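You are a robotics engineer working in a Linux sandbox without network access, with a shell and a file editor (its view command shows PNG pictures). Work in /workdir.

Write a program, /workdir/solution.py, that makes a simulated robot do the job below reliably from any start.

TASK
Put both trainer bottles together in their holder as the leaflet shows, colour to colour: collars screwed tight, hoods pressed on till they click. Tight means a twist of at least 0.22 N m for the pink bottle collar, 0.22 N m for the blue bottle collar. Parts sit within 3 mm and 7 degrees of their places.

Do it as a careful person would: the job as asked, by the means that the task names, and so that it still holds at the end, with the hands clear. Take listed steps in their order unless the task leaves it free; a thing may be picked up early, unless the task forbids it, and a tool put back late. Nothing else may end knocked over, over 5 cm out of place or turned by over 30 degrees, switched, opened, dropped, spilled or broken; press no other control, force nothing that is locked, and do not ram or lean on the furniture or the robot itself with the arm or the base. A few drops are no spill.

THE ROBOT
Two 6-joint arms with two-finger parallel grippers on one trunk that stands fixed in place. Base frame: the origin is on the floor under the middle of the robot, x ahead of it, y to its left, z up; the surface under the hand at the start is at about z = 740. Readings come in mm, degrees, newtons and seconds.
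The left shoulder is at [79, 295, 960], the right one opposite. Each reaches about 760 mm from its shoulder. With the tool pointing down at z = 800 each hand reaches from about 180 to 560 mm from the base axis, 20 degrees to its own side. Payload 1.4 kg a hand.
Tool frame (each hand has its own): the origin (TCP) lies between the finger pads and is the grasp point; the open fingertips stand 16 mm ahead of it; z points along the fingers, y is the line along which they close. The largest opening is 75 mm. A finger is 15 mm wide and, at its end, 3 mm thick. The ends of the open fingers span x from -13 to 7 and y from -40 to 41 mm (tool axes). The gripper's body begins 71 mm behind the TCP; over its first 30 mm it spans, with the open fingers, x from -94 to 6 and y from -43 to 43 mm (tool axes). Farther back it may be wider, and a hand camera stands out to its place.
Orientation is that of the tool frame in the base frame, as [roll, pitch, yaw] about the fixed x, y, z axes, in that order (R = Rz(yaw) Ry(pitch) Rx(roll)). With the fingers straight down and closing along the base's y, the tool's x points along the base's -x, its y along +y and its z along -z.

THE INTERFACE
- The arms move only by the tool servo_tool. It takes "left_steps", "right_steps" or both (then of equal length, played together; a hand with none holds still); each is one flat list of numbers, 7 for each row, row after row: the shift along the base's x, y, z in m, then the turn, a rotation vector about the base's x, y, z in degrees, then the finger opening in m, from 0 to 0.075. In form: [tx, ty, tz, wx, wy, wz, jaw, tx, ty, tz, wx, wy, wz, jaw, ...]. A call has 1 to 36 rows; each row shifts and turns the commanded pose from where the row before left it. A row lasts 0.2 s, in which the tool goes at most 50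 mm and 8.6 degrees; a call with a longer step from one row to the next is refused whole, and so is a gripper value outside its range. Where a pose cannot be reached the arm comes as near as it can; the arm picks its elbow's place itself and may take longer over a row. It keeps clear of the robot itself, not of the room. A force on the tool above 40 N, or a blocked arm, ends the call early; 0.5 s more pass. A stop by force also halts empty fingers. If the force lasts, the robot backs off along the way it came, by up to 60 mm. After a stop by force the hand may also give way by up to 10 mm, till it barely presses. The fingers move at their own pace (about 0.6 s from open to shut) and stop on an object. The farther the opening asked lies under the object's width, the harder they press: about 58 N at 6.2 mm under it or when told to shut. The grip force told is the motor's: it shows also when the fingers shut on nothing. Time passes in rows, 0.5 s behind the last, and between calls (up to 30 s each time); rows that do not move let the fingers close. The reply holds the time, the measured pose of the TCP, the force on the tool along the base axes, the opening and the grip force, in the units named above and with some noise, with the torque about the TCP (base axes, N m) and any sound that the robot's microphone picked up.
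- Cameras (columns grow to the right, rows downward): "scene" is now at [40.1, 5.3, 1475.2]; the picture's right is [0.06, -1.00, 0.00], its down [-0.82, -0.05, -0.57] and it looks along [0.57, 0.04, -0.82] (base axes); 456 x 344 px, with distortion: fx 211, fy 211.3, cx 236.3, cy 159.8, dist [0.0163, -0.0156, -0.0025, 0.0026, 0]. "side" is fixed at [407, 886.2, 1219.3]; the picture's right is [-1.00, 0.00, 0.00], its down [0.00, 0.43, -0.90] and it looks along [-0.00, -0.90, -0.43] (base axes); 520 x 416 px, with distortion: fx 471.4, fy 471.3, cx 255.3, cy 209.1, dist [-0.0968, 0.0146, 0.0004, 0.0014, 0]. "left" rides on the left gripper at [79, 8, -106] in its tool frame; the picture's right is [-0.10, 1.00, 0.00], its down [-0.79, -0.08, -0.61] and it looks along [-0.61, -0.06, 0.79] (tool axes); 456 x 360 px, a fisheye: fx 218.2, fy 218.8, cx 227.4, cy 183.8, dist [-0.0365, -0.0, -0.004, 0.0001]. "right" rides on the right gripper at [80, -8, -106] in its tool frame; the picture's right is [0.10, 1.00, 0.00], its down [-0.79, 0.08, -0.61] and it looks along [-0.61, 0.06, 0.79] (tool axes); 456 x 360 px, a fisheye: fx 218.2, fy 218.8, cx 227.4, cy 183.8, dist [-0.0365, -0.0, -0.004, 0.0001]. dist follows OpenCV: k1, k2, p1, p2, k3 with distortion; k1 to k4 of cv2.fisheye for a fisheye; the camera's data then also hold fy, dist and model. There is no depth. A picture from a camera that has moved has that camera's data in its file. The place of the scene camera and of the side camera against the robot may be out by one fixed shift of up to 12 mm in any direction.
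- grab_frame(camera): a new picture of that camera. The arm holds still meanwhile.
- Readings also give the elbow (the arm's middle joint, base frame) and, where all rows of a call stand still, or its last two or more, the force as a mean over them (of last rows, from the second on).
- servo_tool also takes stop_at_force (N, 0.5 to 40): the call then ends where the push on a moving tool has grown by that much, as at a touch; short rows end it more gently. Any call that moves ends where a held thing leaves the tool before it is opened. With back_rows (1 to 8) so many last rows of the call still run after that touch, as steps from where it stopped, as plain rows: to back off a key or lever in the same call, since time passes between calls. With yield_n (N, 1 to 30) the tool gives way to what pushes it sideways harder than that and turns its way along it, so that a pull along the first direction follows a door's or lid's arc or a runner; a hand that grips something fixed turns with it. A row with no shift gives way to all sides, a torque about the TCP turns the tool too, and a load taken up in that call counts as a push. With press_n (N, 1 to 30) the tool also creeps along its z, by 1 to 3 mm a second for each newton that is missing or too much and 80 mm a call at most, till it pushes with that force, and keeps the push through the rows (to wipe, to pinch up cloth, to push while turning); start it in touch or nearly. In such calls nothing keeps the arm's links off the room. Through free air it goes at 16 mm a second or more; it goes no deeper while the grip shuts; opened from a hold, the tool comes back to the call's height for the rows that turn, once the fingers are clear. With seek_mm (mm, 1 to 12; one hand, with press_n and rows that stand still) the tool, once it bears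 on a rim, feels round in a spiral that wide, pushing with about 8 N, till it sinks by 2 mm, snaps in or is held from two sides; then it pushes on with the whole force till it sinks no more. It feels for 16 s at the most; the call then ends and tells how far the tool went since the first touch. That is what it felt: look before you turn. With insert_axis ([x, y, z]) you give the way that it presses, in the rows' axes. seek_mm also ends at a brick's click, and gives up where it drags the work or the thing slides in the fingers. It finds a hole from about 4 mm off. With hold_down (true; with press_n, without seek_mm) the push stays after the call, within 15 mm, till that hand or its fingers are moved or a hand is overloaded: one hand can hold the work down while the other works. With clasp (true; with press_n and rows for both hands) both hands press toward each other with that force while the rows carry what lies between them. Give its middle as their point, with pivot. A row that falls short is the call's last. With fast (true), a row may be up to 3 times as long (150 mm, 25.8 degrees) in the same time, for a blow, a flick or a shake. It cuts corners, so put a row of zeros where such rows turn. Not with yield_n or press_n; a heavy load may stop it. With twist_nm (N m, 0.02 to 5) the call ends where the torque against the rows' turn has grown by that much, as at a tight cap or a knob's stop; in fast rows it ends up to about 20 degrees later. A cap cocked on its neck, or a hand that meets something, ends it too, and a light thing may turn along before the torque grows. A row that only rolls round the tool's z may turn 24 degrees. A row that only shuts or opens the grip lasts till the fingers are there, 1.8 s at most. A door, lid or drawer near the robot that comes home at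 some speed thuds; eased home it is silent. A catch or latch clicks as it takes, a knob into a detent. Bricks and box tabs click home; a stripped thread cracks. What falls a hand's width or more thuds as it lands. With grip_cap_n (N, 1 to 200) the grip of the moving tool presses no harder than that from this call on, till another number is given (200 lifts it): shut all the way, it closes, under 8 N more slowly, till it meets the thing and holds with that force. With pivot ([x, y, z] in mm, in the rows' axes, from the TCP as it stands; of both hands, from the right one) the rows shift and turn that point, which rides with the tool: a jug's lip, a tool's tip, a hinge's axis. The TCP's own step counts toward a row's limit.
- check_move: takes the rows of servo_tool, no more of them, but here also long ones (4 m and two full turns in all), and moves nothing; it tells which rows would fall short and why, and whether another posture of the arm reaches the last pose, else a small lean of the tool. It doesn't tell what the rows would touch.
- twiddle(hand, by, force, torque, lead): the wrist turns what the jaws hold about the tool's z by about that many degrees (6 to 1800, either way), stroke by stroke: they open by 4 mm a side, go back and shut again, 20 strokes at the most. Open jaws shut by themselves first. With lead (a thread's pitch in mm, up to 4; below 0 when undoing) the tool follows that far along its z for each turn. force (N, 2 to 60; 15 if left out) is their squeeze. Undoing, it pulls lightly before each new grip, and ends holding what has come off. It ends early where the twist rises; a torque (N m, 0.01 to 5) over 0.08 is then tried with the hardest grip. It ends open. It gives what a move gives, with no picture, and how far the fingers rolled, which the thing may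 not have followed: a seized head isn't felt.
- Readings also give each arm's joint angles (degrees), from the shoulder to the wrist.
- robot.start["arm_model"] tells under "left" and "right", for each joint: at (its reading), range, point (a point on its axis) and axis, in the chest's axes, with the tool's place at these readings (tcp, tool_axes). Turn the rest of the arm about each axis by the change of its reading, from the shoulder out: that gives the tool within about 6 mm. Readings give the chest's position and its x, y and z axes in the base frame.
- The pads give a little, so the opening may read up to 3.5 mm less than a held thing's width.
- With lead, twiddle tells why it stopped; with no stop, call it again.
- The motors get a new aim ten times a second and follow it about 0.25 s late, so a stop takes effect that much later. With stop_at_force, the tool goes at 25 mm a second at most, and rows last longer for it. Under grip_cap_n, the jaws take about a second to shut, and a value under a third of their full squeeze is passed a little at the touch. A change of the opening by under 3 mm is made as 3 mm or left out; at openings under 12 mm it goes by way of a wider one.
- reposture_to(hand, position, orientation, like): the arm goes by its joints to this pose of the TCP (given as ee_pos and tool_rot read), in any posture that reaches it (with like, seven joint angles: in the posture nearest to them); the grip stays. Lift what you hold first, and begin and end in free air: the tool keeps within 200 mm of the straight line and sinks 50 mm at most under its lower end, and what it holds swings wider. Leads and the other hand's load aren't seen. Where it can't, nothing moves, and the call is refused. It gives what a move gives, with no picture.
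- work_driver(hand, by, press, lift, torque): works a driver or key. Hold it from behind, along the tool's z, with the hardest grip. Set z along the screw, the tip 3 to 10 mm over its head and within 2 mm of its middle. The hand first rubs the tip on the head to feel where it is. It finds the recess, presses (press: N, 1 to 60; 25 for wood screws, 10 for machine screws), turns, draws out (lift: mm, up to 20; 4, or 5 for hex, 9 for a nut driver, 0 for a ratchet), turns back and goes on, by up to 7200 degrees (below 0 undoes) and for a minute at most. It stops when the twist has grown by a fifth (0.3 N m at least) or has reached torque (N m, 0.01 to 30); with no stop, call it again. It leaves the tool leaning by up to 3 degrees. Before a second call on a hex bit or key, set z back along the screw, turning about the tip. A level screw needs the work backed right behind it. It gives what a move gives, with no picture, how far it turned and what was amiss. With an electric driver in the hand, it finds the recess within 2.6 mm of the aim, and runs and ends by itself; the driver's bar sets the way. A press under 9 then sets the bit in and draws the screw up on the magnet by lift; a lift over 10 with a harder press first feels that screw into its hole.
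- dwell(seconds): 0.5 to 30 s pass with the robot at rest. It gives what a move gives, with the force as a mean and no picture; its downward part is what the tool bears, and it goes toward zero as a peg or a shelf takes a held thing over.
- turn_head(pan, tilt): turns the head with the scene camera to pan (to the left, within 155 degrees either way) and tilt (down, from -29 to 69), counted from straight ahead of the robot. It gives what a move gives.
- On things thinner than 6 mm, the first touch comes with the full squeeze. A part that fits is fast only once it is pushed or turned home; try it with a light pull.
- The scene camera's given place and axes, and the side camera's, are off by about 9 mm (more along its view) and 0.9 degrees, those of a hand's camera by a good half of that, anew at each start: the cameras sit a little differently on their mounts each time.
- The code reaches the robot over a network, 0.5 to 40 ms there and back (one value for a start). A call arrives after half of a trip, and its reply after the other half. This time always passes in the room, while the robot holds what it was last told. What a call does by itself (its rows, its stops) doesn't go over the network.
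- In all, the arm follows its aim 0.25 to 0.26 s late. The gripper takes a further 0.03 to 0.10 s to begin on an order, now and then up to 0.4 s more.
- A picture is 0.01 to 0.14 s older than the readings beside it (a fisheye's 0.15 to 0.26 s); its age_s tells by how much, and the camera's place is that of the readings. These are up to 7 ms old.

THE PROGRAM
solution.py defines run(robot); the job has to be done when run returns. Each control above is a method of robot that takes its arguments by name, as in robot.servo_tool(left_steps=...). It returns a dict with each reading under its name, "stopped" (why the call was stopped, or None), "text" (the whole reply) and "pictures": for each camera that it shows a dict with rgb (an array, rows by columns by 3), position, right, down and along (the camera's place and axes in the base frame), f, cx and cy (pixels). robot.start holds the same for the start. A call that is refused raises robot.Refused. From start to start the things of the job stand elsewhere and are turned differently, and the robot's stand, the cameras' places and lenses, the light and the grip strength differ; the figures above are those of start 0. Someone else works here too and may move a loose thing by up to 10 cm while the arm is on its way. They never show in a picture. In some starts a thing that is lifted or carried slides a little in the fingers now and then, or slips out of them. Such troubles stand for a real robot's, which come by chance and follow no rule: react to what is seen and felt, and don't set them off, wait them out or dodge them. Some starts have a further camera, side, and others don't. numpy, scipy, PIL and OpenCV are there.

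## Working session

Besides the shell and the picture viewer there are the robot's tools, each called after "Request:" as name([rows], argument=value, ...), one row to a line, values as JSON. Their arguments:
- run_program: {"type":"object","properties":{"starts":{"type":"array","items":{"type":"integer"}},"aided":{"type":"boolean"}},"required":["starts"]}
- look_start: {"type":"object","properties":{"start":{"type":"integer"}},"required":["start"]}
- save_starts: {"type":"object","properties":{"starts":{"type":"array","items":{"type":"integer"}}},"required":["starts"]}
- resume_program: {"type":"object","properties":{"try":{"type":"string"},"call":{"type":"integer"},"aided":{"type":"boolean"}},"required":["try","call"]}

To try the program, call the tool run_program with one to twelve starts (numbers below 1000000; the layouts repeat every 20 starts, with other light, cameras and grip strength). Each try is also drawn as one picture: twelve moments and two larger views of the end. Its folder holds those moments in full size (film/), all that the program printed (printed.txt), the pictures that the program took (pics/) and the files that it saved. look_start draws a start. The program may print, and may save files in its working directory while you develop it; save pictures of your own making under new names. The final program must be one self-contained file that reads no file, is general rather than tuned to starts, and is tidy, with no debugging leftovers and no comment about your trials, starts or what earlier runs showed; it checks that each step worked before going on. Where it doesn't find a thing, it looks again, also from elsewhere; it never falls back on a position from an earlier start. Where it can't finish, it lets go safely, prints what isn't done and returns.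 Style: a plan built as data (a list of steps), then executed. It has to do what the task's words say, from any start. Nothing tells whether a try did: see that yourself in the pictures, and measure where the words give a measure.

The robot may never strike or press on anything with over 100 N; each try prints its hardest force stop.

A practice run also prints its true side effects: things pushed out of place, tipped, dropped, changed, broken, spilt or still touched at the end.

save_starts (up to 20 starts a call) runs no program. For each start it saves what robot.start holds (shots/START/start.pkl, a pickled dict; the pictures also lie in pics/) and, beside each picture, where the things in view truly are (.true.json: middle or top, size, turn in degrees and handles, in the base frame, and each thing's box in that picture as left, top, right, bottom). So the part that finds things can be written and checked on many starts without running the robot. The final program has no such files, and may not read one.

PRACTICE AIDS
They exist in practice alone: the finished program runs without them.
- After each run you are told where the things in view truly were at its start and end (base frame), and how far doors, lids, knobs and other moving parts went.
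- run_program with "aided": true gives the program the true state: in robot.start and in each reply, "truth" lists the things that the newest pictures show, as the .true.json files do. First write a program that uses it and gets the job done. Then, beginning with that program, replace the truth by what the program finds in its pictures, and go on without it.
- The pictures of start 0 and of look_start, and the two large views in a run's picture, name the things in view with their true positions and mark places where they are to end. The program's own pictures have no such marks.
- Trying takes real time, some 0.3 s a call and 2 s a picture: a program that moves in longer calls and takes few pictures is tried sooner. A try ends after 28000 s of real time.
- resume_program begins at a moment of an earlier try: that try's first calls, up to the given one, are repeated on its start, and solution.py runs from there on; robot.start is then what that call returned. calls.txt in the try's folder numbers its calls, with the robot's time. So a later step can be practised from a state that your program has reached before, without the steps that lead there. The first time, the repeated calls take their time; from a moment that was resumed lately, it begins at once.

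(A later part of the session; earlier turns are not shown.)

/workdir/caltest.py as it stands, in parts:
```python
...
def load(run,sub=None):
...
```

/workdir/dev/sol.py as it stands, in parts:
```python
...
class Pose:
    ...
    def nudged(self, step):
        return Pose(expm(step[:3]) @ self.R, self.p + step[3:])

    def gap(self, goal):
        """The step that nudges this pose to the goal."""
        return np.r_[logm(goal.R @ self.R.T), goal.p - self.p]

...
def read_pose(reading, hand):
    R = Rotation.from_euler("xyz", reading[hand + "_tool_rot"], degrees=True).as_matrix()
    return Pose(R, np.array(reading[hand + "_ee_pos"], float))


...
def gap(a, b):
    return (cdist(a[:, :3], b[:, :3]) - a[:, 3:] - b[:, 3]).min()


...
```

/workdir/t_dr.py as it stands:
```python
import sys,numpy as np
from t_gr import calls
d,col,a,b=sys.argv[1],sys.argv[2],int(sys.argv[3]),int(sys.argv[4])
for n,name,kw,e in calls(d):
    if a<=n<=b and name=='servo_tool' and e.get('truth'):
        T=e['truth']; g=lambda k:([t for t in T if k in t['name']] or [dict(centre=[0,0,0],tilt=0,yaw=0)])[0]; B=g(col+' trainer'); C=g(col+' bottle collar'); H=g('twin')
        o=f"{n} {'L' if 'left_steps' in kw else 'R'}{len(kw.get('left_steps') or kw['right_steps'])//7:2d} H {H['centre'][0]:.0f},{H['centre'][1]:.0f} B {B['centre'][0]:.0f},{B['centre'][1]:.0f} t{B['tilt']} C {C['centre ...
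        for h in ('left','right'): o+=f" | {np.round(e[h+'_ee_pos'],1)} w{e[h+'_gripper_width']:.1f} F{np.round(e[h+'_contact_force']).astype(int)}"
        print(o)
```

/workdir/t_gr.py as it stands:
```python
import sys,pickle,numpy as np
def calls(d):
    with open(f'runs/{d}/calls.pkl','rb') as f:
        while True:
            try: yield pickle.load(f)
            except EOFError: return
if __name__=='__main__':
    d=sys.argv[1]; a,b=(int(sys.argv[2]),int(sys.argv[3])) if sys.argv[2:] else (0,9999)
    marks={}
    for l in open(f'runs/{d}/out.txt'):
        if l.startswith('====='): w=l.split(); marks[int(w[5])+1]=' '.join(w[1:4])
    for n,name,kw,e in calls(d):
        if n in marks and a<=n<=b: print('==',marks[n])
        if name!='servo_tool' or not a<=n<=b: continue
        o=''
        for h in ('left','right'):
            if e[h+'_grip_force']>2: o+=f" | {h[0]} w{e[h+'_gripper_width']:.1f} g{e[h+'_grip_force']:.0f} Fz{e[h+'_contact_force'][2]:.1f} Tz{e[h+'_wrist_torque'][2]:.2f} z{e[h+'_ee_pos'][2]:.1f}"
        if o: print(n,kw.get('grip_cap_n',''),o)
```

```bash
cd /workdir; ls runs/013_start67 runs/013_start71 runs/011_start44 | head -60; grep -a -n -B3 -A12 "TEXT 84 " runs/013_start67/out.txt | cut -c1-200; grep -a -n -A8 "TEXT 3[068] " runs/013_start71/out.txt | cut -c1-200 | head -50; grep -a -n -A6 "TEXT 454 " runs/011_start44/out.txt | cut -c1-200; find . -name calls.pkl | head -30
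```

```text
runs/011_start44:
calls.pkl
calls.txt
film.png
looks.pkl
out.txt
printed.txt
solution.py
start.pkl

runs/013_start67:
calls.pkl
calls.txt
film.png
looks.pkl
out.txt
printed.txt
solution.py
start.pkl
state_fail_fit_pink_ring_84.pkl
state_fit_blue_bottle.pkl
state_fit_pink_bottle.pkl
state_survey.pkl

runs/013_start71:
calls.pkl
calls.txt
film.png
looks.pkl
out.txt
printed.txt
solution.py
start.pkl
state_fail_fit_pink_bottle_30.pkl
state_survey.pkl
60-     T  we [263.1  57.5 754. ] y151 t0 bo [264.  57. 804.] y-119 t0
61-#### state fit_blue_bottle call 83 t=86.0
62-===== fit pink ring call 83 t=86.0 cpu=15
63:   TEXT 84 ["left hand out of reach, approached as far as the arm can: row 6 (row 6: the arm would meet the robot's body; short by 4.0 mm and 0.0 degrees)"]
64-  FAIL fit pink ring the left arm did not get through: None
65-#### state fail_fit_pink_ring_84 call 84 t=89.4
66-  RECOVER 84
67-   TEXT 85 ["left hand out of reach, approached as far as the arm can: row 1 (row 1: the arm would meet the robot's body; short by 23.0 mm and 1.0 degrees)"]
68-  RECOVER 85
69-   TEXT 86 ["left hand out of reach, approached as far as the arm can: row 1 (row 1: the arm would meet the robot's body; short by 44.0 mm and 3.0 degrees)"]
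70-  RECOVER 86
71-   TEXT 87 ["left hand out of reach, approached as far as the arm can: row 1 (row 1: the arm would meet the robot's body; short by 40.0 mm and 2.0 degrees)"]
72-  RECOVER 87
73-   TEXT 88 ["left hand out of reach, approached as far as the arm can: row 1 (row 1: the arm would meet the robot's body; short by 42.0 mm and 3.0 degrees)"]
74-   TEXT 89 ["left hand out of reach, approached as far as the arm can: row 1 (row 1: the arm would meet the robot's body; short by 44.0 mm and 3.0 degrees)"]
75-Traceback (most recent call last):
22:   TEXT 30 ["right hand out of reach, approached as far as the arm can: row 11 (row 11: the arm would meet the robot's body; short by 5.0 mm and 3.0 degrees)"]
23-  FAIL fit pink bottle the right arm did not get through: None
24-#### state fail_fit_pink_bottle_30 call 30 t=37.6
25-  RECOVER 30
26-  look 31 l pwe10 pbo9 bwe9 bbo9  | held bottle 0.90 in [14.9 -0.2 88.5] lean 0.4 off [181.  225.1  54.2] true [178.3 224.5] z[803.0, 916.0] t0
27-  RECOVER 32
28-  look 33 l pwe10 pbo9 bwe9 bbo8  | held bottle 0.91 in [15.  -0.2 89.1] lean 0.6 off [181.1 225.1  53.6] true [178.3 224.5] z[803.0, 916.0] t0
29-  RECOVER 34
30-  look 35 l pwe10 pbo9 bwe9 bbo8  | held bottle 0.92 in [15.  -0.2 89.2] lean 0.6 off [181.2 225.2  53.5] true [178.3 224.5] z[803.0, 916.0] t0
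31:   TEXT 36 ['right hand out of reach, approached as far as the arm can: row 2 (row 2: joint 4 at its end (1 is at the shoulder); short by 9.0 mm and 6.0 degrees)']
32-  RECOVER 36
33-  look 37 l pwe10 pbo9 bwe9 bbo8  | held bottle 0.91 in [14.   0.2 89.5] lean 0.2 off [182.4 225.   53.4] true [178.3 224.5] z[803.0, 916.0] t0
34:   TEXT 38 ['right hand out of reach, approached as far as the arm can: row 1 (row 1: joint 4 at its end (1 is at the shoulder); short by 37.0 mm and 5.0 degrees)']
35-   STOP 39 stopped in row 3 (left hand): the force on the tool changed by as much as was asked; the commanded pose now lies on the row's line, as far along as the tool got
36-   TEXT 39 ["stopped in row 3 (left hand): the force on the tool changed by as much as was asked; the commanded pose now lies on the row's line, as far along as the tool got"]
37-   fingers left 70 None n40 z 885.0 lag [ 0.   0.3 -1.1] [-0.1  0.   0.1] F [-2.9, 0.8, -0.2] T [0.02, -0.02, -0.03] w 70.1 g 0.1
38-Traceback (most recent call last):
39-  File "solution.py", line 2018, in run
40-    s.finish()
41-    ~~~~~~~~^^
42-  File "solution.py", line 1860, in finish
4:   TEXT 454 ["right hand out of reach, approached as far as the arm can: row 8 (row 8: the arm would meet the robot's body; short by 3.0 mm and 4.0 degrees)"]
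5-  look 456 l pwe9 pbo8 pri9 pte7 pco7 bwe8 bbo7 bri9 bst0 bte8 bco10 bho10 
6-  look 458 l pwe9 pbo9 pri9 pte7 pco7 bwe6 bbo7 bri8 bst0 bte7 bco9 bho10 
7-  look 460 l pwe9 pbo9 pri9 pte8 pco8 bbo7 bri8 bco10 bho10 
8-   fingers left 0 30 n461 z 868.7 lag [1.2 0.1 1. ] [ 0.1 -0.2  0.1] F [-1.1, 0.5, 0.7] T [-0.03, 0.01, 0.04] w 50.9 g 31.6
9-   fingers left 65.9 None n463 z 867.7 lag [ 0.6  0.8 -2.6] [ 0.   0.1 -0.8] F [0.1, -0.5, 0.0] T [0.0, 0.03, 0.0] w 65.9 g 0.1
10-     T  we [235.   40.7 754. ] y2 t0 bo [235.  40. 804.] y-28 t0 ri [235.  40. 812.] y-113 t0 co [235.  40. 858.] y-98 t0
./runs/007_start37/calls.pkl
./runs/008_start47/calls.pkl
./runs/022_start88/calls.pkl
./runs/007_start27/calls.pkl
./runs/007_start36/calls.pkl
./runs/013_start68/calls.pkl
./runs/007_start25/calls.pkl
./runs/007_start26/calls.pkl
./runs/011_start44/calls.pkl
./runs/006_start2/calls.pkl
./runs/007_start23/calls.pkl
./runs/008_start50/calls.pkl
./runs/010_start44/calls.pkl
./runs/007_start38/calls.pkl
./runs/013_start71/calls.pkl
./runs/007_start33/calls.pkl
./runs/020_start88/calls.pkl
./runs/021_start93/calls.pkl
./runs/013_start61/calls.pkl
./runs/013_start60/calls.pkl
./runs/013_start65/calls.pkl
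./runs/007_start31/calls.pkl
./runs/008_start53/calls.pkl
./runs/015_start72/calls.pkl
./runs/006_start1/calls.pkl
./runs/015_start83/calls.pkl
./runs/018_start88/calls.pkl
./runs/006_start10/calls.pkl
./runs/007_start20/calls.pkl
./runs/007_start32/calls.pkl
```

```bash
cd /workdir; ls runs/02[12]*/calls.pkl; cat > /tmp/a.py <<'E'
import sys,pickle,glob; sys.path.insert(0,'/workdir/dev'); sys.path.insert(0,'/workdir')
from sol import *
from t_gr import calls
np.set_printoptions(precision=1,suppress=True,linewidth=200)
def trace(run,h,a,b):
    st=pickle.load(open(f'/workdir/runs/{run}/start.pkl','rb')); cmd=read_pose(st,h); print(run)
    for n,name,kw,e in calls(run):
        if name!='servo_tool' or h+'_steps' not in kw: continue
        for r in np.reshape(kw[h+'_steps'],(-1,7)): cmd=cmd.nudged(np.r_[np.radians(r[3:6]),r[:3]*1000])
        if e['stopped']: cmd=read_pose(e,h)
        if a<=n<=b:
            g=read_pose(e,h).gap(cmd); print(n,'stop' if e['stopped'] else '',g[3:],np.degrees(g[:3]),[l[-90:] for l in e['text'].split('\n') if 'reach' in l])
trace('013_start67','left',80,95); trace('013_start71','right',25,45); trace('013_start64','right',110,135)
E
python3 /tmp/a.py
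```

```text
runs/021_start93/calls.pkl
runs/022_start88/calls.pkl
runs/022_start93/calls.pkl
013_start67
84  [251.1 115.4 -60.9] [-7.9  6.1 12.5] ["m can: row 6 (row 6: the arm would meet the robot's body; short by 4.0 mm and 0.0 degrees)"]
85  [213.8  67.8  18.1] [-7.2 11.3  5.6] [" can: row 1 (row 1: the arm would meet the robot's body; short by 23.0 mm and 1.0 degrees)"]
86  [273.8  87.8  23. ] [-7.2 11.3  5.6] [" can: row 1 (row 1: the arm would meet the robot's body; short by 44.0 mm and 3.0 degrees)"]
87  [173.8 117.8  18. ] [-7.2 11.3  5.6] [" can: row 1 (row 1: the arm would meet the robot's body; short by 40.0 mm and 2.0 degrees)"]
88  [213.8  67.8  18. ] [-7.2 11.3  5.6] [" can: row 1 (row 1: the arm would meet the robot's body; short by 42.0 mm and 3.0 degrees)"]
89  [217.1 170.   47.6] [-6.9 -5.4 29.6] [" can: row 1 (row 1: the arm would meet the robot's body; short by 44.0 mm and 3.0 degrees)"]
013_start71
30  [ -6.9 -10.5 -19.7] [-1.  -6.2 13.5] ["can: row 11 (row 11: the arm would meet the robot's body; short by 5.0 mm and 3.0 degrees)"]
32  [ -8.4 -12.2 -19.4] [ 2.  -4.4 13.8] []
34  [ -6.4  -9.3 -17.8] [ 2.  -4.3 12.7] []
36  [-107.3  -42.8  -28.5] [ 2.6 -5.1 17.9] [' row 2 (row 2: joint 4 at its end (1 is at the shoulder); short by 9.0 mm and 6.0 degrees)']
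38  [-70.    6.8 -28.2] [ 2.5 -4.9 17.9] ['row 1 (row 1: joint 4 at its end (1 is at the shoulder); short by 37.0 mm and 5.0 degrees)']
013_start64
117  [ 265.3 -193.7  -35.4] [ -0.9  26.8 -78.8] [" can: row 5 (row 5: the arm would meet the robot's body; short by 14.0 mm and 6.0 degrees)"]
119  [ 264.1 -281.9   36.4] [ -8.2  38.  -92.1] ["m can: row 3 (row 3: the arm would meet the robot's body; short by 5.0 mm and 1.0 degrees)"]
121  [ 324.1 -302.    41.3] [ -8.2  38.  -92.1] [" can: row 1 (row 1: the arm would meet the robot's body; short by 30.0 mm and 7.0 degrees)"]
123  [ 224.1 -332.1   36.1] [ -8.2  38.  -92.1] [" can: row 1 (row 1: the arm would meet the robot's body; short by 34.0 mm and 8.0 degrees)"]
125  [ 264.1 -282.2   36. ] [ -8.2  38.  -92.1] [" can: row 1 (row 1: the arm would meet the robot's body; short by 31.0 mm and 7.0 degrees)"]
127  [ 267.4 -384.4   65.6] [  10.2   26.7 -115.6] [" can: row 1 (row 1: the arm would meet the robot's body; short by 29.0 mm and 7.0 degrees)"]
```

```bash
cd /workdir; ls runs/012_start44; grep -a -n -B6 -A10 "TEXT 542 " runs/012_start44/out.txt | cut -c1-200; grep -a -B2 -A6 "TEXT 341 " runs/022_start90/out.txt | cut -c1-200;  grep -a -B2 -A6 "TEXT 384 " runs/021_start91/out.txt | cut -c1-200; grep -a -B2 -A6 "TEXT 365 \|TEXT 442 \|TEXT 470" runs/021_start95/out.txt | grep -v "^  wring" | cut -c1-200
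```

```text
calls.pkl
calls.txt
film.png
looks.pkl
out.txt
printed.txt
solution.py
start.pkl
state_align_ring.pkl
state_click_hood.pkl
state_fit_hood.pkl
state_tighten_collar.pkl
122-   H n538 z 824.5 lag [4.7 0.  1. ] [0.9 2.6 1.3] F [1.0, 1.3, 0.1] T [-0.1, -0.01, -1.22] w 52.0 g 50.8
123-     T  we [235.   40.7 754. ] y2 t0 bo [232.  40. 805.] y-30 t3 ri [231.  40. 814.] y-115 t3 co [229.  40. 859.] y-99 t3
124-  step 11 turner 1.30 holder -1.24 heading 123.5 63.5
125-   T n540 z 865.6 lag [ 3.8 -1.  -2. ] [-2.   2.4 -3.3] F [3.4, -3.4, 6.0] T [-0.29, -0.06, 1.28] w 50.8 g 51.1
126-   H n540 z 824.4 lag [ 4.7 -0.1  1.1] [0.8 2.5 1.2] F [0.5, 2.5, -0.2] T [-0.14, 0.02, -1.24] w 52.0 g 51.2
127-     T  we [235.   40.7 754. ] y2 t0 bo [232.  40. 805.] y-30 t3 ri [231.  40. 814.] y-115 t3 co [229.  40. 859.] y-99 t3
128:   TEXT 542 ["right hand out of reach, approached as far as the arm can: row 1 (row 1: the arm can't take that pose from this posture; short by 0.0 mm and 4.0 degrees)"]
129-   fingers right 65.8 None n542 z 866.0 lag [ 4.3 -1.2 -2.4] [-2.2  2.6 -3.6] F [-0.5, -0.9, -0.2] T [-0.03, 0.0, 0.0] w 65.8 g 0.1
130-     T  we [235.   40.7 754. ] y2 t0 bo [234.  40. 805.] y-29 t2 ri [233.  40. 814.] y-113 t2 co [233.  39. 859.] y-98 t2
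131-   fingers left 68 None n544 z 824.9 lag [2.4 0.3 0.7] [-0.3  0.1 -0.1] F [0.9, 0.9, -2.5] T [0.02, -0.01, -0.02] w 68.0 g 0.0
132-     T  we [235.   40.7 754. ] y2 t0 bo [235.  41. 804.] y-29 t0 ri [234.  41. 812.] y-114 t0 st [364.  45. 824.] y-33 t0 te [235.  41. 881.] y-86 t0 co [235.  41. 858.] y-98 t0
133-#### state tighten_collar call 546 t=526.2
134-===== align ring
135-  handles -114.5
136-     T  we [235.   40.7 754. ] y2 t0 bo [235.  41. 804.] y-29 t0 ri [234.  41. 812.] y-114 t0 co [235.  41. 858.] y-98 t0
137-  look 551 l pwe9 pbo8 pri10 pte8 pco8 bwe9 bbo7 bri6 bst0 bte10 bco9 
138-  look 553 l pwe9 pbo9 pri9 pte9 pco8 bwe9 bbo8 bri6 bst0 bte9 bco9 bho10 
   fingers left 70 None n339 z 816.2 lag [ 1.7  0.2 -0.8] [0.2 0.4 0.2] F [-1.7, -0.1, 0.5] T [-0.01, -0.06, -0.02] w 70.0 g 0.1
   twisted n339 z 856.8 lag [-11.9 -34.  -30.1] [-10.9   3.2  -3.2] F [1.1, 0.9, 19.6] T [0.15, 0.18, 0.11] w 50.8 g 53.6
   TEXT 341 ["right hand out of reach, approached as far as the arm can: row 1 (row 1: the arm can't take that pose from this posture; short by 0.0 mm and 3.0 degrees)"]
   fingers right 68.5 None n341 z 866.6 lag [ -2.7  -5.9 -10. ] [-2.6  0.9 -0.6] F [-0.7, 0.1, 0.4] T [-0.01, 0.03, -0.01] w 68.6 g 0.0
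  look 343 r pwe10 pbo8 pri5 pte9 pco8 
   fingers right 0 60 n345 z 866.3 lag [ 1.6  2.4 -0.3] [-2.8  0.8 -0.5] F [-1.1, -1.5, 0.3] T [-0.01, 0.07, 0.0] w 50.5 g 53.5
   fingers left 0 16 n348 z 815.6 lag [ 0.8 -0.4 -0.3] [ 0.1  0.6 -0.1] F [0.0, -2.3, -0.3] T [0.12, -0.01, 0.03] w 51.5 g 12.2
   fingers left 0 21 n349 z 816.8 lag [ 1.5  0.5 -1.4] [ 0.5  0.6 -0. ] F [2.3, -0.8, 0.1] T [0.03, 0.1, -0.18] w 51.2 g 24.9
   fingers left 0 26 n350 z 817.0 lag [ 1.3  0.7 -1.8] [ 0.6  0.3 -0.1] F [0.4, 0.5, 1.8] T [0.12, -0.05, 0.04] w 51.8 g 27.9
   fingers right 70 None n382 z 810.2 lag [1.9 2.2 0.4] [-0.4 -0.6  0.5] F [-1.4, 0.4, 0.7] T [0.0, 0.0, -0.02] w 70.2 g 0.1
   twisted n382 z 849.0 lag [-35.4  53.  -42.6] [14.1  9.2 -1.3] F [-0.8, 0.8, 23.4] T [-0.18, -0.04, -0.06] w 50.6 g 30.9
   TEXT 384 ["left hand out of reach, approached as far as the arm can: row 1 (row 1: the arm can't take that pose from this posture; short by 0.0 mm and 4.0 degrees)"]
   fingers left 68.5 None n385 z 862.9 lag [0. 0. 0.] [0. 0. 0.] F [-0.3, -0.3, -0.6] T [-0.02, -0.02, -0.02] w 68.2 g 0.0
  FAIL tighten pink collar the pink collar does not get tight 
#### state fail_tighten_pink_collar_385 call 385 t=467.1
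  RECOVER 385
      pink well [ 312.9 -102.1  741.1] lean 0.2 yaw -13 true [328.1 -98.1 754. ] [740.0, 768.0] 37.0 0
      pink bottle [ 313.3 -102.6  748.2] lean 0.5 yaw -27 true [329. -98. 804.] [748.0, 860.0] 32.0 0
   fingers right 70 None n363 z 819.0 lag [ 0.5  0.3 -0.3] [-0.5 -0.5  0.2] F [1.1, -0.6, -0.8] T [0.03, -0.02, -0.03] w 69.8 g 0.0
   twisted n363 z 853.8 lag [ -1.3  32.  -28.6] [12.3  0.9  3.9] F [0.3, -1.5, 21.0] T [-0.11, -0.03, 0.11] w 50.8 g 31.5
   TEXT 365 ["left hand out of reach, approached as far as the arm can: row 1 (row 1: the arm can't take that pose from this posture; short by 0.0 mm and 3.0 degrees)"]
   fingers left 68.5 None n365 z 859.6 lag [ 0.3  6.7 -6.1] [ 2.8 -0.2  0.7] F [-0.5, -0.1, -0.4] T [-0.02, 0.0, 0.0] w 68.5 g 0.0
  FAIL tighten blue collar the blue collar does not get tight 
#### state fail_tighten_blue_collar_365 call 365 t=438.2
  RECOVER 365
      pink well [368.2 -26.7 740.9] lean 0.4 yaw -11 true [377.  -30.7 754. ] [740.0, 768.0] -178.0 0
      pink bottle [367.7 -27.1 747.7] lean 0.2 yaw -16 true [377. -31. 804.] [748.0, 860.0] -121.0 0
--
   fingers right 70 None n440 z 820.2 lag [-1.7  0.9 -1.8] [-0.5 -0.6 -0.1] F [-0.5, -0.5, -0.2] T [0.0, -0.02, 0.0] w 69.8 g 0.0
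   twisted n440 z 853.8 lag [  0.7  32.1 -29.6] [14.8 -0.6  4.9] F [0.7, 1.2, 20.7] T [-0.06, 0.13, 0.01] w 50.5 g 31.6
   TEXT 442 ["left hand out of reach, approached as far as the arm can: row 1 (row 1: the arm can't take that pose from this posture; short by 0.0 mm and 3.0 degrees)"]
   fingers left 68.5 None n442 z 859.7 lag [-0.5  7.2 -6.3] [ 5.7 -0.8  1.3] F [-0.9, 0.4, -0.8] T [0.0, -0.01, 0.01] w 68.2 g 0.0
  FAIL tighten blue collar the blue collar does not get tight 
#### state fail_tighten_blue_collar_442 call 442 t=538.8
  RECOVER 442
      pink well [368.4 -25.8 741.2] lean 0.6 yaw -12 true [378.  -29.7 754. ] [740.0, 768.0] -178.0 0
      pink bottle [368.2 -26.2 747.6] lean 0.3 yaw -14 true [377. -30. 804.] [748.0, 860.0] -122.0 0
--
  handles 112.9
     T  we [248.  -34.3 754. ] y-178 t0 bo [248. -34. 804.] y42 t0 ri [248. -34. 812.] y112 t0 te [248. -34. 881.] y72 t0 co [248. -34. 857.] y13 t0
   TEXT 470 ['left hand out of reach, approached as far as the arm can: row 1 (row 1: joint 6 at its end (1 is at the shoulder); short by 2.0 mm and 3.0 degrees)']
  FAIL tighten blue collar the left arm did not get through: out of reach 
#### state fail_tighten_blue_collar_470 call 470 t=578.1
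```

```bash
cd /workdir; cat > t_fx2.py <<'E'
import sys,re,glob,pickle,numpy as np
for d in sorted(glob.glob(f'runs/{sys.argv[1]}_*')):
    L={}
    with open(d+'/looks.pkl','rb') as f:
        while True:
            try: n,h,b,a,s=pickle.load(f)
            except Exception: break
            L[n]=a
    out='';on=False;p0=None;mark=None
    for l in open(d+'/out.txt'):
        if l.startswith('====='): w=l.split(); on=w[1]=='tighten'; col=w[2]
        if not on: continue
        if l.startswith('  look'):
            p=L[int(l.split()[1])]['parts'][col,'well'][0][1]
            if mark: out+=f' {mark} {(p-p0)[:2].round(1)}'; mark=None
            p0=p
        if l.startswith('  wring'): mark=l.split()[1]
        if 'FAIL' in l: out+=' FAIL'
    print(d[5:],out)
E
python3 t_fx2.py 022; python3 t_dr.py 022_start93 blue 300 399 | cut -c1-200 | head -80
```

```text
022_start84  std [-0.5 -0. ] margin [ 3.3 -6.6] low [ 1.4 -2. ]
022_start85  std [ 0.1 -0.9] margin [ 0. -0.] FAIL std [-0.4 -0.8] margin [-4.7 -4.2] low [-1.3 -2.3]
022_start86  std [ 1.3 -1.4] margin [ 1.3 -2.2] low [ 0.2 -1.7]
022_start87  std [-0.3 -1.9] margin [-1.3 -3.1] low [-1.5 -6.1]
022_start88  std [ 0.5 -0.2] margin [-1.2 -0.8] low [-0.6 -2.3]
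022_start89  std [2.4 0. ] margin [ 0.  -1.3] low [ 0.9 -1.1]
022_start90  std [ 1.1 -0.6] margin [-1.8 -3.6] low [ 0.5 -4.4]
022_start91  std [-0.6  0.7] std [-3.   3.2] margin [-2.7  4.7] low [-2.8  5.7] FAIL
022_start92  std [ 0.1 -0.5] FAIL std [ 0.6 -0.9] FAIL std [-0.2 -1.5] margin [-1.1 -5.2] low [ 0.1 -8.6]
022_start93  std [-0.1 -0. ] margin [-1.6 -2.3] low [-1.2 -7.4]
022_start94  std [ 0.1 -0.4] margin [ 0.5 -3.9] low [ 0.1 -1.1]
022_start95  std [-0.8 -0.7] FAIL std [ 0.2 -0.2] margin [ 0.7 -3.8] low [ 0.3 -1.1]
301 L 4 H 351,109 B 287,121 t0 C 287,121 | [290.  129.9 906.6] w68.8 F[ 0  1 -1] | [153.8  20.1 940.9] w75.0 F[0 0 0]
302 L28 H 351,109 B 287,121 t0 C 287,121 | [ 341.   431.8 1001.3] w68.8 F[ 0 -1 -2] | [153.8  20.1 940.9] w75.0 F[0 0 0]
303 R15 H 351,109 B 287,121 t0 C 287,121 | [ 341.1  432.  1001.6] w68.8 F[ 0 -1 -1] | [288.4 117.8 911.2] w68.1 F[ 0 -1  0]
304 L19 H 351,109 B 287,121 t0 C 287,121 | [286.2 164.5 835.4] w68.8 F[-1  0  2] | [288.3 117.7 910.8] w68.1 F[ 0 -1  1]
306 L 3 H 351,109 B 287,121 t0 C 287,121 | [286.8 143.2 821.7] w68.8 F[0 0 1] | [288.3 117.6 910.8] w68.1 F[0 0 1]
308 L 4 H 351,109 B 287,121 t0 C 287,121 | [288.3 124.2 805.7] w68.8 F[-1  0  2] | [288.2 117.6 910.7] w68.1 F[-1  0  2]
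310 L 2 H 351,109 B 287,121 t0 C 287,121 | [288.3 123.4 804.4] w68.8 F[ 0  0 -2] | [288.3 117.6 910.7] w68.1 F[0 0 2]
311 R 4 H 351,109 B 287,121 t0 C 287,121 | [288.3 123.6 804.3] w68.8 F[0 0 0] | [289.  118.2 911.5] w68.1 F[0 0 0]
313 R 3 H 351,109 B 287,121 t0 C 287,121 | [288.3 123.5 804.3] w68.8 F[ 0  1 -1] | [289.8 116.5 889.2] w68.1 F[ 0 -1  0]
315 R 4 H 351,109 B 287,121 t0 C 287,121 | [288.3 123.6 804.3] w68.8 F[0 0 0] | [290.5 116.4 867.4] w68.1 F[-2 -1  0]
317 R 3 H 351,109 B 287,121 t0 C 287,121 | [288.3 123.5 804.3] w68.8 F[0 0 0] | [290.9 116.5 866.9] w49.9 F[0 1 2]
318 R 5 H 351,109 B 286,120 t0 C 286,120 | [288.2 123.5 804.3] w68.8 F[0 0 0] | [288.7 112.2 860.7] w49.9 F[ 0  1 13]
319 R 4 H 351,109 B 286,120 t0 C 286,120 | [288.3 123.5 804.3] w68.8 F[-1  0  0] | [288.7 111.2 859.1] w49.9 F[ 0  1 17]
320 L 3 H 350,109 B 286,120 t0 C 286,120 | [289.3 123.2 804.5] w53.1 F[ 2  0 -1] | [287.8 111.  858.6] w49.9 F[ 1  1 16]
321 R 4 H 350,109 B 286,120 t0 C 286,120 | [289.3 123.2 804.4] w53.1 F[0 1 0] | [286.  109.8 856.8] w49.9 F[ 1  2 18]
322 R 4 H 350,109 B 286,120 t0 C 286,120 | [289.2 123.2 804.4] w53.1 F[1 0 0] | [285.5 109.9 856.7] w49.9 F[ 1  2 17]
323 R 4 H 350,109 B 286,120 t0 C 286,120 | [289.2 123.2 804.4] w53.1 F[1 0 0] | [285.1 109.8 856.9] w49.9 F[ 1  1 18]
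324 R 4 H 350,109 B 286,120 t0 C 286,120 | [289.2 123.2 804.4] w53.1 F[2 0 0] | [285.  109.4 856.9] w49.9 F[ 2  2 16]
325 R 4 H 350,108 B 286,120 t0 C 286,120 | [289.2 123.2 804.4] w53.1 F[1 0 0] | [284.3 109.4 857. ] w49.9 F[ 2  3 15]
326 R 4 H 350,108 B 286,120 t0 C 286,119 | [289.3 123.2 804.3] w53.4 F[0 0 0] | [283.8 109.3 856.5] w49.9 F[ 0  1 19]
327 R 4 H 350,108 B 286,120 t1 C 285,120 | [289.  123.2 804.4] w53.4 F[1 0 0] | [282.6 110.  856.7] w49.9 F[ 2  2 18]
328 R 4 H 350,108 B 286,120 t0 C 286,120 | [289.3 123.2 804.3] w53.4 F[1 1 0] | [285.5 108.8 856.5] w49.9 F[ 0  2 18]
329 R 4 H 350,108 B 286,120 t0 C 286,120 | [289.4 123.2 804.3] w53.4 F[1 0 0] | [286.2 109.2 856.7] w49.9 F[-1  1 18]
330 R 4 H 350,108 B 286,120 t0 C 286,120 | [289.3 123.2 804.3] w53.4 F[0 0 0] | [283.8 109.4 856.7] w49.9 F[ 1  2 17]
331 R 4 H 350,108 B 286,120 t0 C 286,120 | [289.2 123.2 804.3] w53.4 F[2 0 0] | [283.7 109.4 856.5] w49.9 F[ 1  1 20]
332 R 4 H 350,108 B 286,120 t1 C 285,120 | [289.  123.2 804.3] w53.4 F[0 0 0] | [282.6 110.1 856.8] w49.9 F[ 2  1 17]
333 R 4 H 350,108 B 286,120 t1 C 285,120 | [288.8 123.1 804.5] w53.4 F[1 0 0] | [281.9 109.8 857.1] w49.9 F[ 3  2 14]
334 L 3 H 350,108 B 286,120 t0 C 286,119 | [287.9 123.3 804.4] w70.4 F[0 0 0] | [282.9 109.6 857.1] w49.9 F[ 3  4 16]
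335 R 3 H 350,108 B 286,122 t1 C 286,122 | [287.9 123.4 804.4] w70.4 F[0 0 2] | [285.7 117.7 865.4] w49.9 F[ 0 -4  5]
336 R 3 H 350,108 B 286,121 t0 C 286,121 | [287.9 123.3 804.3] w70.4 F[ 1  0 -1] | [283.3 113.3 859.3] w69.0 F[1 0 0]
337 R 5 H 350,108 B 286,121 t0 C 286,121 | [287.8 123.3 804.3] w70.4 F[1 1 0] | [289.3 115.3 866.6] w69.0 F[0 0 0]
339 R 3 H 350,108 B 285,121 t1 C 285,121 | [287.8 123.3 804.3] w70.4 F[0 0 1] | [288.2 115.6 866.7] w50.4 F[0 2 1]
340 R 5 H 350,108 B 286,120 t0 C 286,120 | [287.8 123.3 804.3] w70.4 F[ 0 -1  0] | [286.9 111.6 859.3] w50.4 F[ 0 -1 16]
341 R 4 H 350,108 B 286,120 t0 C 286,120 | [287.8 123.3 804.3] w70.4 F[-1 -1  1] | [286.6 110.  857.4] w50.4 F[ 0  1 18]
342 L 3 H 350,108 B 286,120 t0 C 286,120 | [288.9 123.3 804.1] w52.9 F[0 0 2] | [286.7 110.3 857.7] w50.4 F[ 0  1 17]
343 L 3 H 350,108 B 286,120 t0 C 286,120 | [288.6 123.3 804.1] w51.8 F[-1  0  3] | [286.7 110.3 857.8] w50.4 F[ 1  0 19]
344 L 3 H 350,108 B 286,120 t0 C 285,120 | [288.7 123.1 804.4] w51.3 F[ 1 -1  0] | [286.7 110.3 857.8] w50.4 F[ 0  1 18]
345 L 3 H 350,108 B 286,120 t0 C 286,120 | [288.9 123.3 804.4] w50.8 F[-2 -2  0] | [286.6 110.4 857.8] w50.4 F[-1  2 17]
346 L 3 H 350,108 B 286,120 t0 C 286,120 | [288.9 122.8 805.8] w52.7 F[2 2 3] | [285.3 109.8 859. ] w50.4 F[ 0 -1 21]
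347 L 3 H 350,107 B 286,119 t0 C 285,119 | [288.8 122.7 805.9] w52.9 F[1 0 0] | [285.  109.3 858.8] w50.4 F[ 0 -3 22]
348 L 3 H 350,106 B 286,118 t1 C 286,118 | [288.1 122.5 805.7] w69.7 F[ 0  2 -1] | [285.4 108.3 858.7] w50.4 F[-1 -2 20]
349 R 3 H 350,107 B 285,120 t1 C 285,121 | [288.1 122.5 805.7] w69.7 F[ 1  0 -1] | [287.2 115.6 865.3] w50.4 F[-1 -3  7]
350 R 3 H 350,107 B 286,118 t0 C 286,118 | [288.  122.5 805.7] w69.7 F[ 1  1 -1] | [288.2 115.9 866.8] w68.3 F[-1 -1 -1]
351 R 3 H 350,107 B 286,118 t0 C 286,118 | [288.  122.5 805.7] w69.7 F[ 0  1 -1] | [286.7 114.1 864.5] w68.3 F[-2 -1  0]
353 R 2 H 350,107 B 286,118 t0 C 286,118 | [288.  122.5 805.7] w69.7 F[ 1  1 -2] | [287.2 113.6 864.4] w68.3 F[2 3 0]
354 R 2 H 350,107 B 286,118 t0 C 286,118 | [288.  122.5 805.7] w69.7 F[ 1  1 -1] | [287.6 113.4 866.4] w68.3 F[0 1 0]
355 R 3 H 350,107 B 285,118 t1 C 284,118 | [288.  122.5 805.7] w69.7 F[ 0 -1  0] | [288.  113.5 866.7] w50.1 F[1 2 0]
356 R 4 H 350,106 B 285,117 t1 C 284,117 | [288.  122.5 805.7] w69.7 F[ 1  0 -2] | [287.9 111.9 863.8] w50.1 F[0 2 3]
357 R 4 H 350,105 B 285,115 t1 C 284,115 | [288.  122.5 805.7] w69.7 F[1 1 0] | [286.7 110.1 862.7] w50.1 F[3 2 7]
358 L 3 H 349,104 B 284,113 t1 C 284,114 | [287.7 122.7 804.9] w52.9 F[ 0 -1  0] | [286.4 108.8 862.4] w50.1 F[ 0 -1 10]
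359 R 4 H 349,103 B 284,113 t1 C 283,113 | [287.4 122.7 804.9] w52.7 F[ 0 -2  0] | [284.9 108.3 862.6] w50.1 F[ 1 -1  9]
360 R 4 H 349,102 B 284,112 t1 C 283,113 | [287.3 123.1 804.9] w52.0 F[ 0  0 -1] | [284.6 108.3 862. ] w50.1 F[1 0 9]
361 R 4 H 349,102 B 285,112 t1 C 285,113 | [288.1 123.1 804.8] w52.0 F[ 0 -1  1] | [286.2 108.2 861.9] w50.1 F[-1  0 10]
362 R 4 H 349,102 B 286,112 t1 C 286,113 | [289.  122.7 804.7] w52.2 F[-1 -2  0] | [287.7 108.1 862.3] w49.9 F[-1  0  9]
363 R 4 H 349,102 B 285,112 t1 C 284,112 | [287.9 122.7 804.8] w52.2 F[0 1 1] | [285.8 107.4 861.4] w49.9 F[0 0 8]
364 R 4 H 349,102 B 284,112 t1 C 283,112 | [287.6 122.9 804.8] w52.0 F[-3 -1 -1] | [284.5 107.  861.4] w49.9 F[ 1 -3 12]
365 R 4 H 349,102 B 284,112 t1 C 283,112 | [287.3 123.  804.7] w51.8 F[-1  1  2] | [284.  107.4 861.4] w49.9 F[ 1 -2 11]
366 R 4 H 349,102 B 284,111 t1 C 283,112 | [287.4 123.  804.6] w51.8 F[ 0 -1  0] | [284.4 107.5 861.6] w49.9 F[ 1 -2 12]
367 L 3 H 349,102 B 284,111 t1 C 283,112 | [287.4 122.9 804.9] w51.5 F[0 1 0] | [284.4 107.6 861.6] w49.9 F[ 1 -2 11]
368 R 4 H 349,102 B 283,111 t1 C 283,112 | [287.2 123.  804.7] w51.5 F[-1  2  4] | [283.9 107.5 861.6] w49.9 F[ 0 -1  9]
369 R 4 H 349,102 B 283,111 t1 C 282,112 | [287.1 123.  804.7] w51.5 F[0 1 2] | [283.3 107.5 861.4] w49.9 F[1 0 9]
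370 L 3 H 349,102 B 283,111 t1 C 282,112 | [287.  122.8 804.7] w51.3 F[0 1 0] | [283.4 107.5 861.4] w49.9 F[ 1 -2 12]
371 R 4 H 349,102 B 283,111 t1 C 283,113 | [287.1 122.8 804.8] w51.3 F[ 0  0 -1] | [283.7 107.7 861.6] w49.9 F[ 1 -3 10]
372 L 3 H 349,102 B 283,111 t1 C 283,113 | [287.  122.7 804.8] w51.3 F[ 0  0 -1] | [283.8 107.7 861.6] w49.9 F[ 0 -2 10]
373 R 4 H 349,102 B 283,111 t2 C 282,113 | [286.8 122.7 804.8] w51.3 F[1 2 2] | [283.1 107.7 861.8] w49.9 F[ 2 -1  9]
374 L 3 H 349,102 B 284,111 t1 C 283,112 | [287.8 122.6 804.5] w70.4 F[1 1 0] | [284.2 107.4 861.8] w49.9 F[ 1 -1  9]
375 R 3 H 349,102 B 284,112 t2 C 283,114 | [287.8 122.6 804.5] w70.4 F[1 0 0] | [283.7 110.8 865.3] w49.9 F[-1 -4  2]
376 R 3 H 349,102 B 284,111 t0 C 284,111 | [287.7 122.6 804.5] w70.4 F[0 1 0] | [283.6 110.3 865. ] w68.1 F[1 0 0]
377 R 4 H 349,102 B 284,111 t0 C 284,111 | [287.7 122.6 804.5] w70.4 F[ 1  0 -1] | [287.7 113.6 866.6] w68.1 F[-1  0  0]
379 R 2 H 349,102 B 284,111 t0 C 284,111 | [287.7 122.6 804.5] w70.4 F[1 0 0] | [286.7 105.9 864.5] w68.1 F[-2 -1 -1]
380 R 2 H 349,102 B 284,111 t0 C 284,111 | [287.7 122.6 804.5] w70.4 F[1 1 0] | [287.5 106.5 867.1] w68.1 F[ 1  2 -1]
381 R 3 H 349,102 B 284,110 t0 C 284,110 | [287.7 122.6 804.5] w70.4 F[ 0  1 -1] | [287.4 106.5 867.5] w50.8 F[0 0 0]
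382 R 5 H 349,100 B 284,108 t0 C 284,108 | [287.7 122.6 804.5] w70.4 F[0 0 0] | [287.3 100.4 859.3] w50.8 F[-1  1 15]
383 R 4 H 349,100 B 284,108 t0 C 284,108 | [287.7 122.6 804.5] w70.4 F[0 1 0] | [286.9  99.7 858.8] w50.8 F[ 0  2 15]
384 L 3 H 349,100 B 284,108 t0 C 284,108 | [287.7 122.6 804.6] w51.5 F[ 1 -1  0] | [286.9  99.7 858.8] w50.8 F[ 0  3 14]
385 R 4 H 349,100 B 284,108 t0 C 283,107 | [287.6 122.6 804.5] w51.5 F[1 0 0] | [285.7  99.1 857.8] w50.8 F[ 0  2 16]
386 R 4 H 349,100 B 284,108 t0 C 284,108 | [287.8 122.7 804.4] w51.5 F[ 0 -1  0] | [286.8  99.5 857.7] w50.8 F[ 0  2 16]
387 R 4 H 349,100 B 284,108 t0 C 284,108 | [287.8 122.7 804.4] w51.5 F[ 1 -2  0] | [287.3  99.4 857.7] w50.8 F[-1  2 17]
388 R 4 H 349,100 B 284,107 t0 C 283,107 | [287.8 122.6 804.5] w51.5 F[-1 -1  0] | [285.4  98.1 857.5] w50.8 F[ 2  4 14]
389 R 4 H 349,100 B 284,108 t0 C 283,107 | [287.7 122.6 804.5] w51.5 F[1 1 0] | [284.5  98.6 856.7] w50.8 F[ 2  2 16]
```

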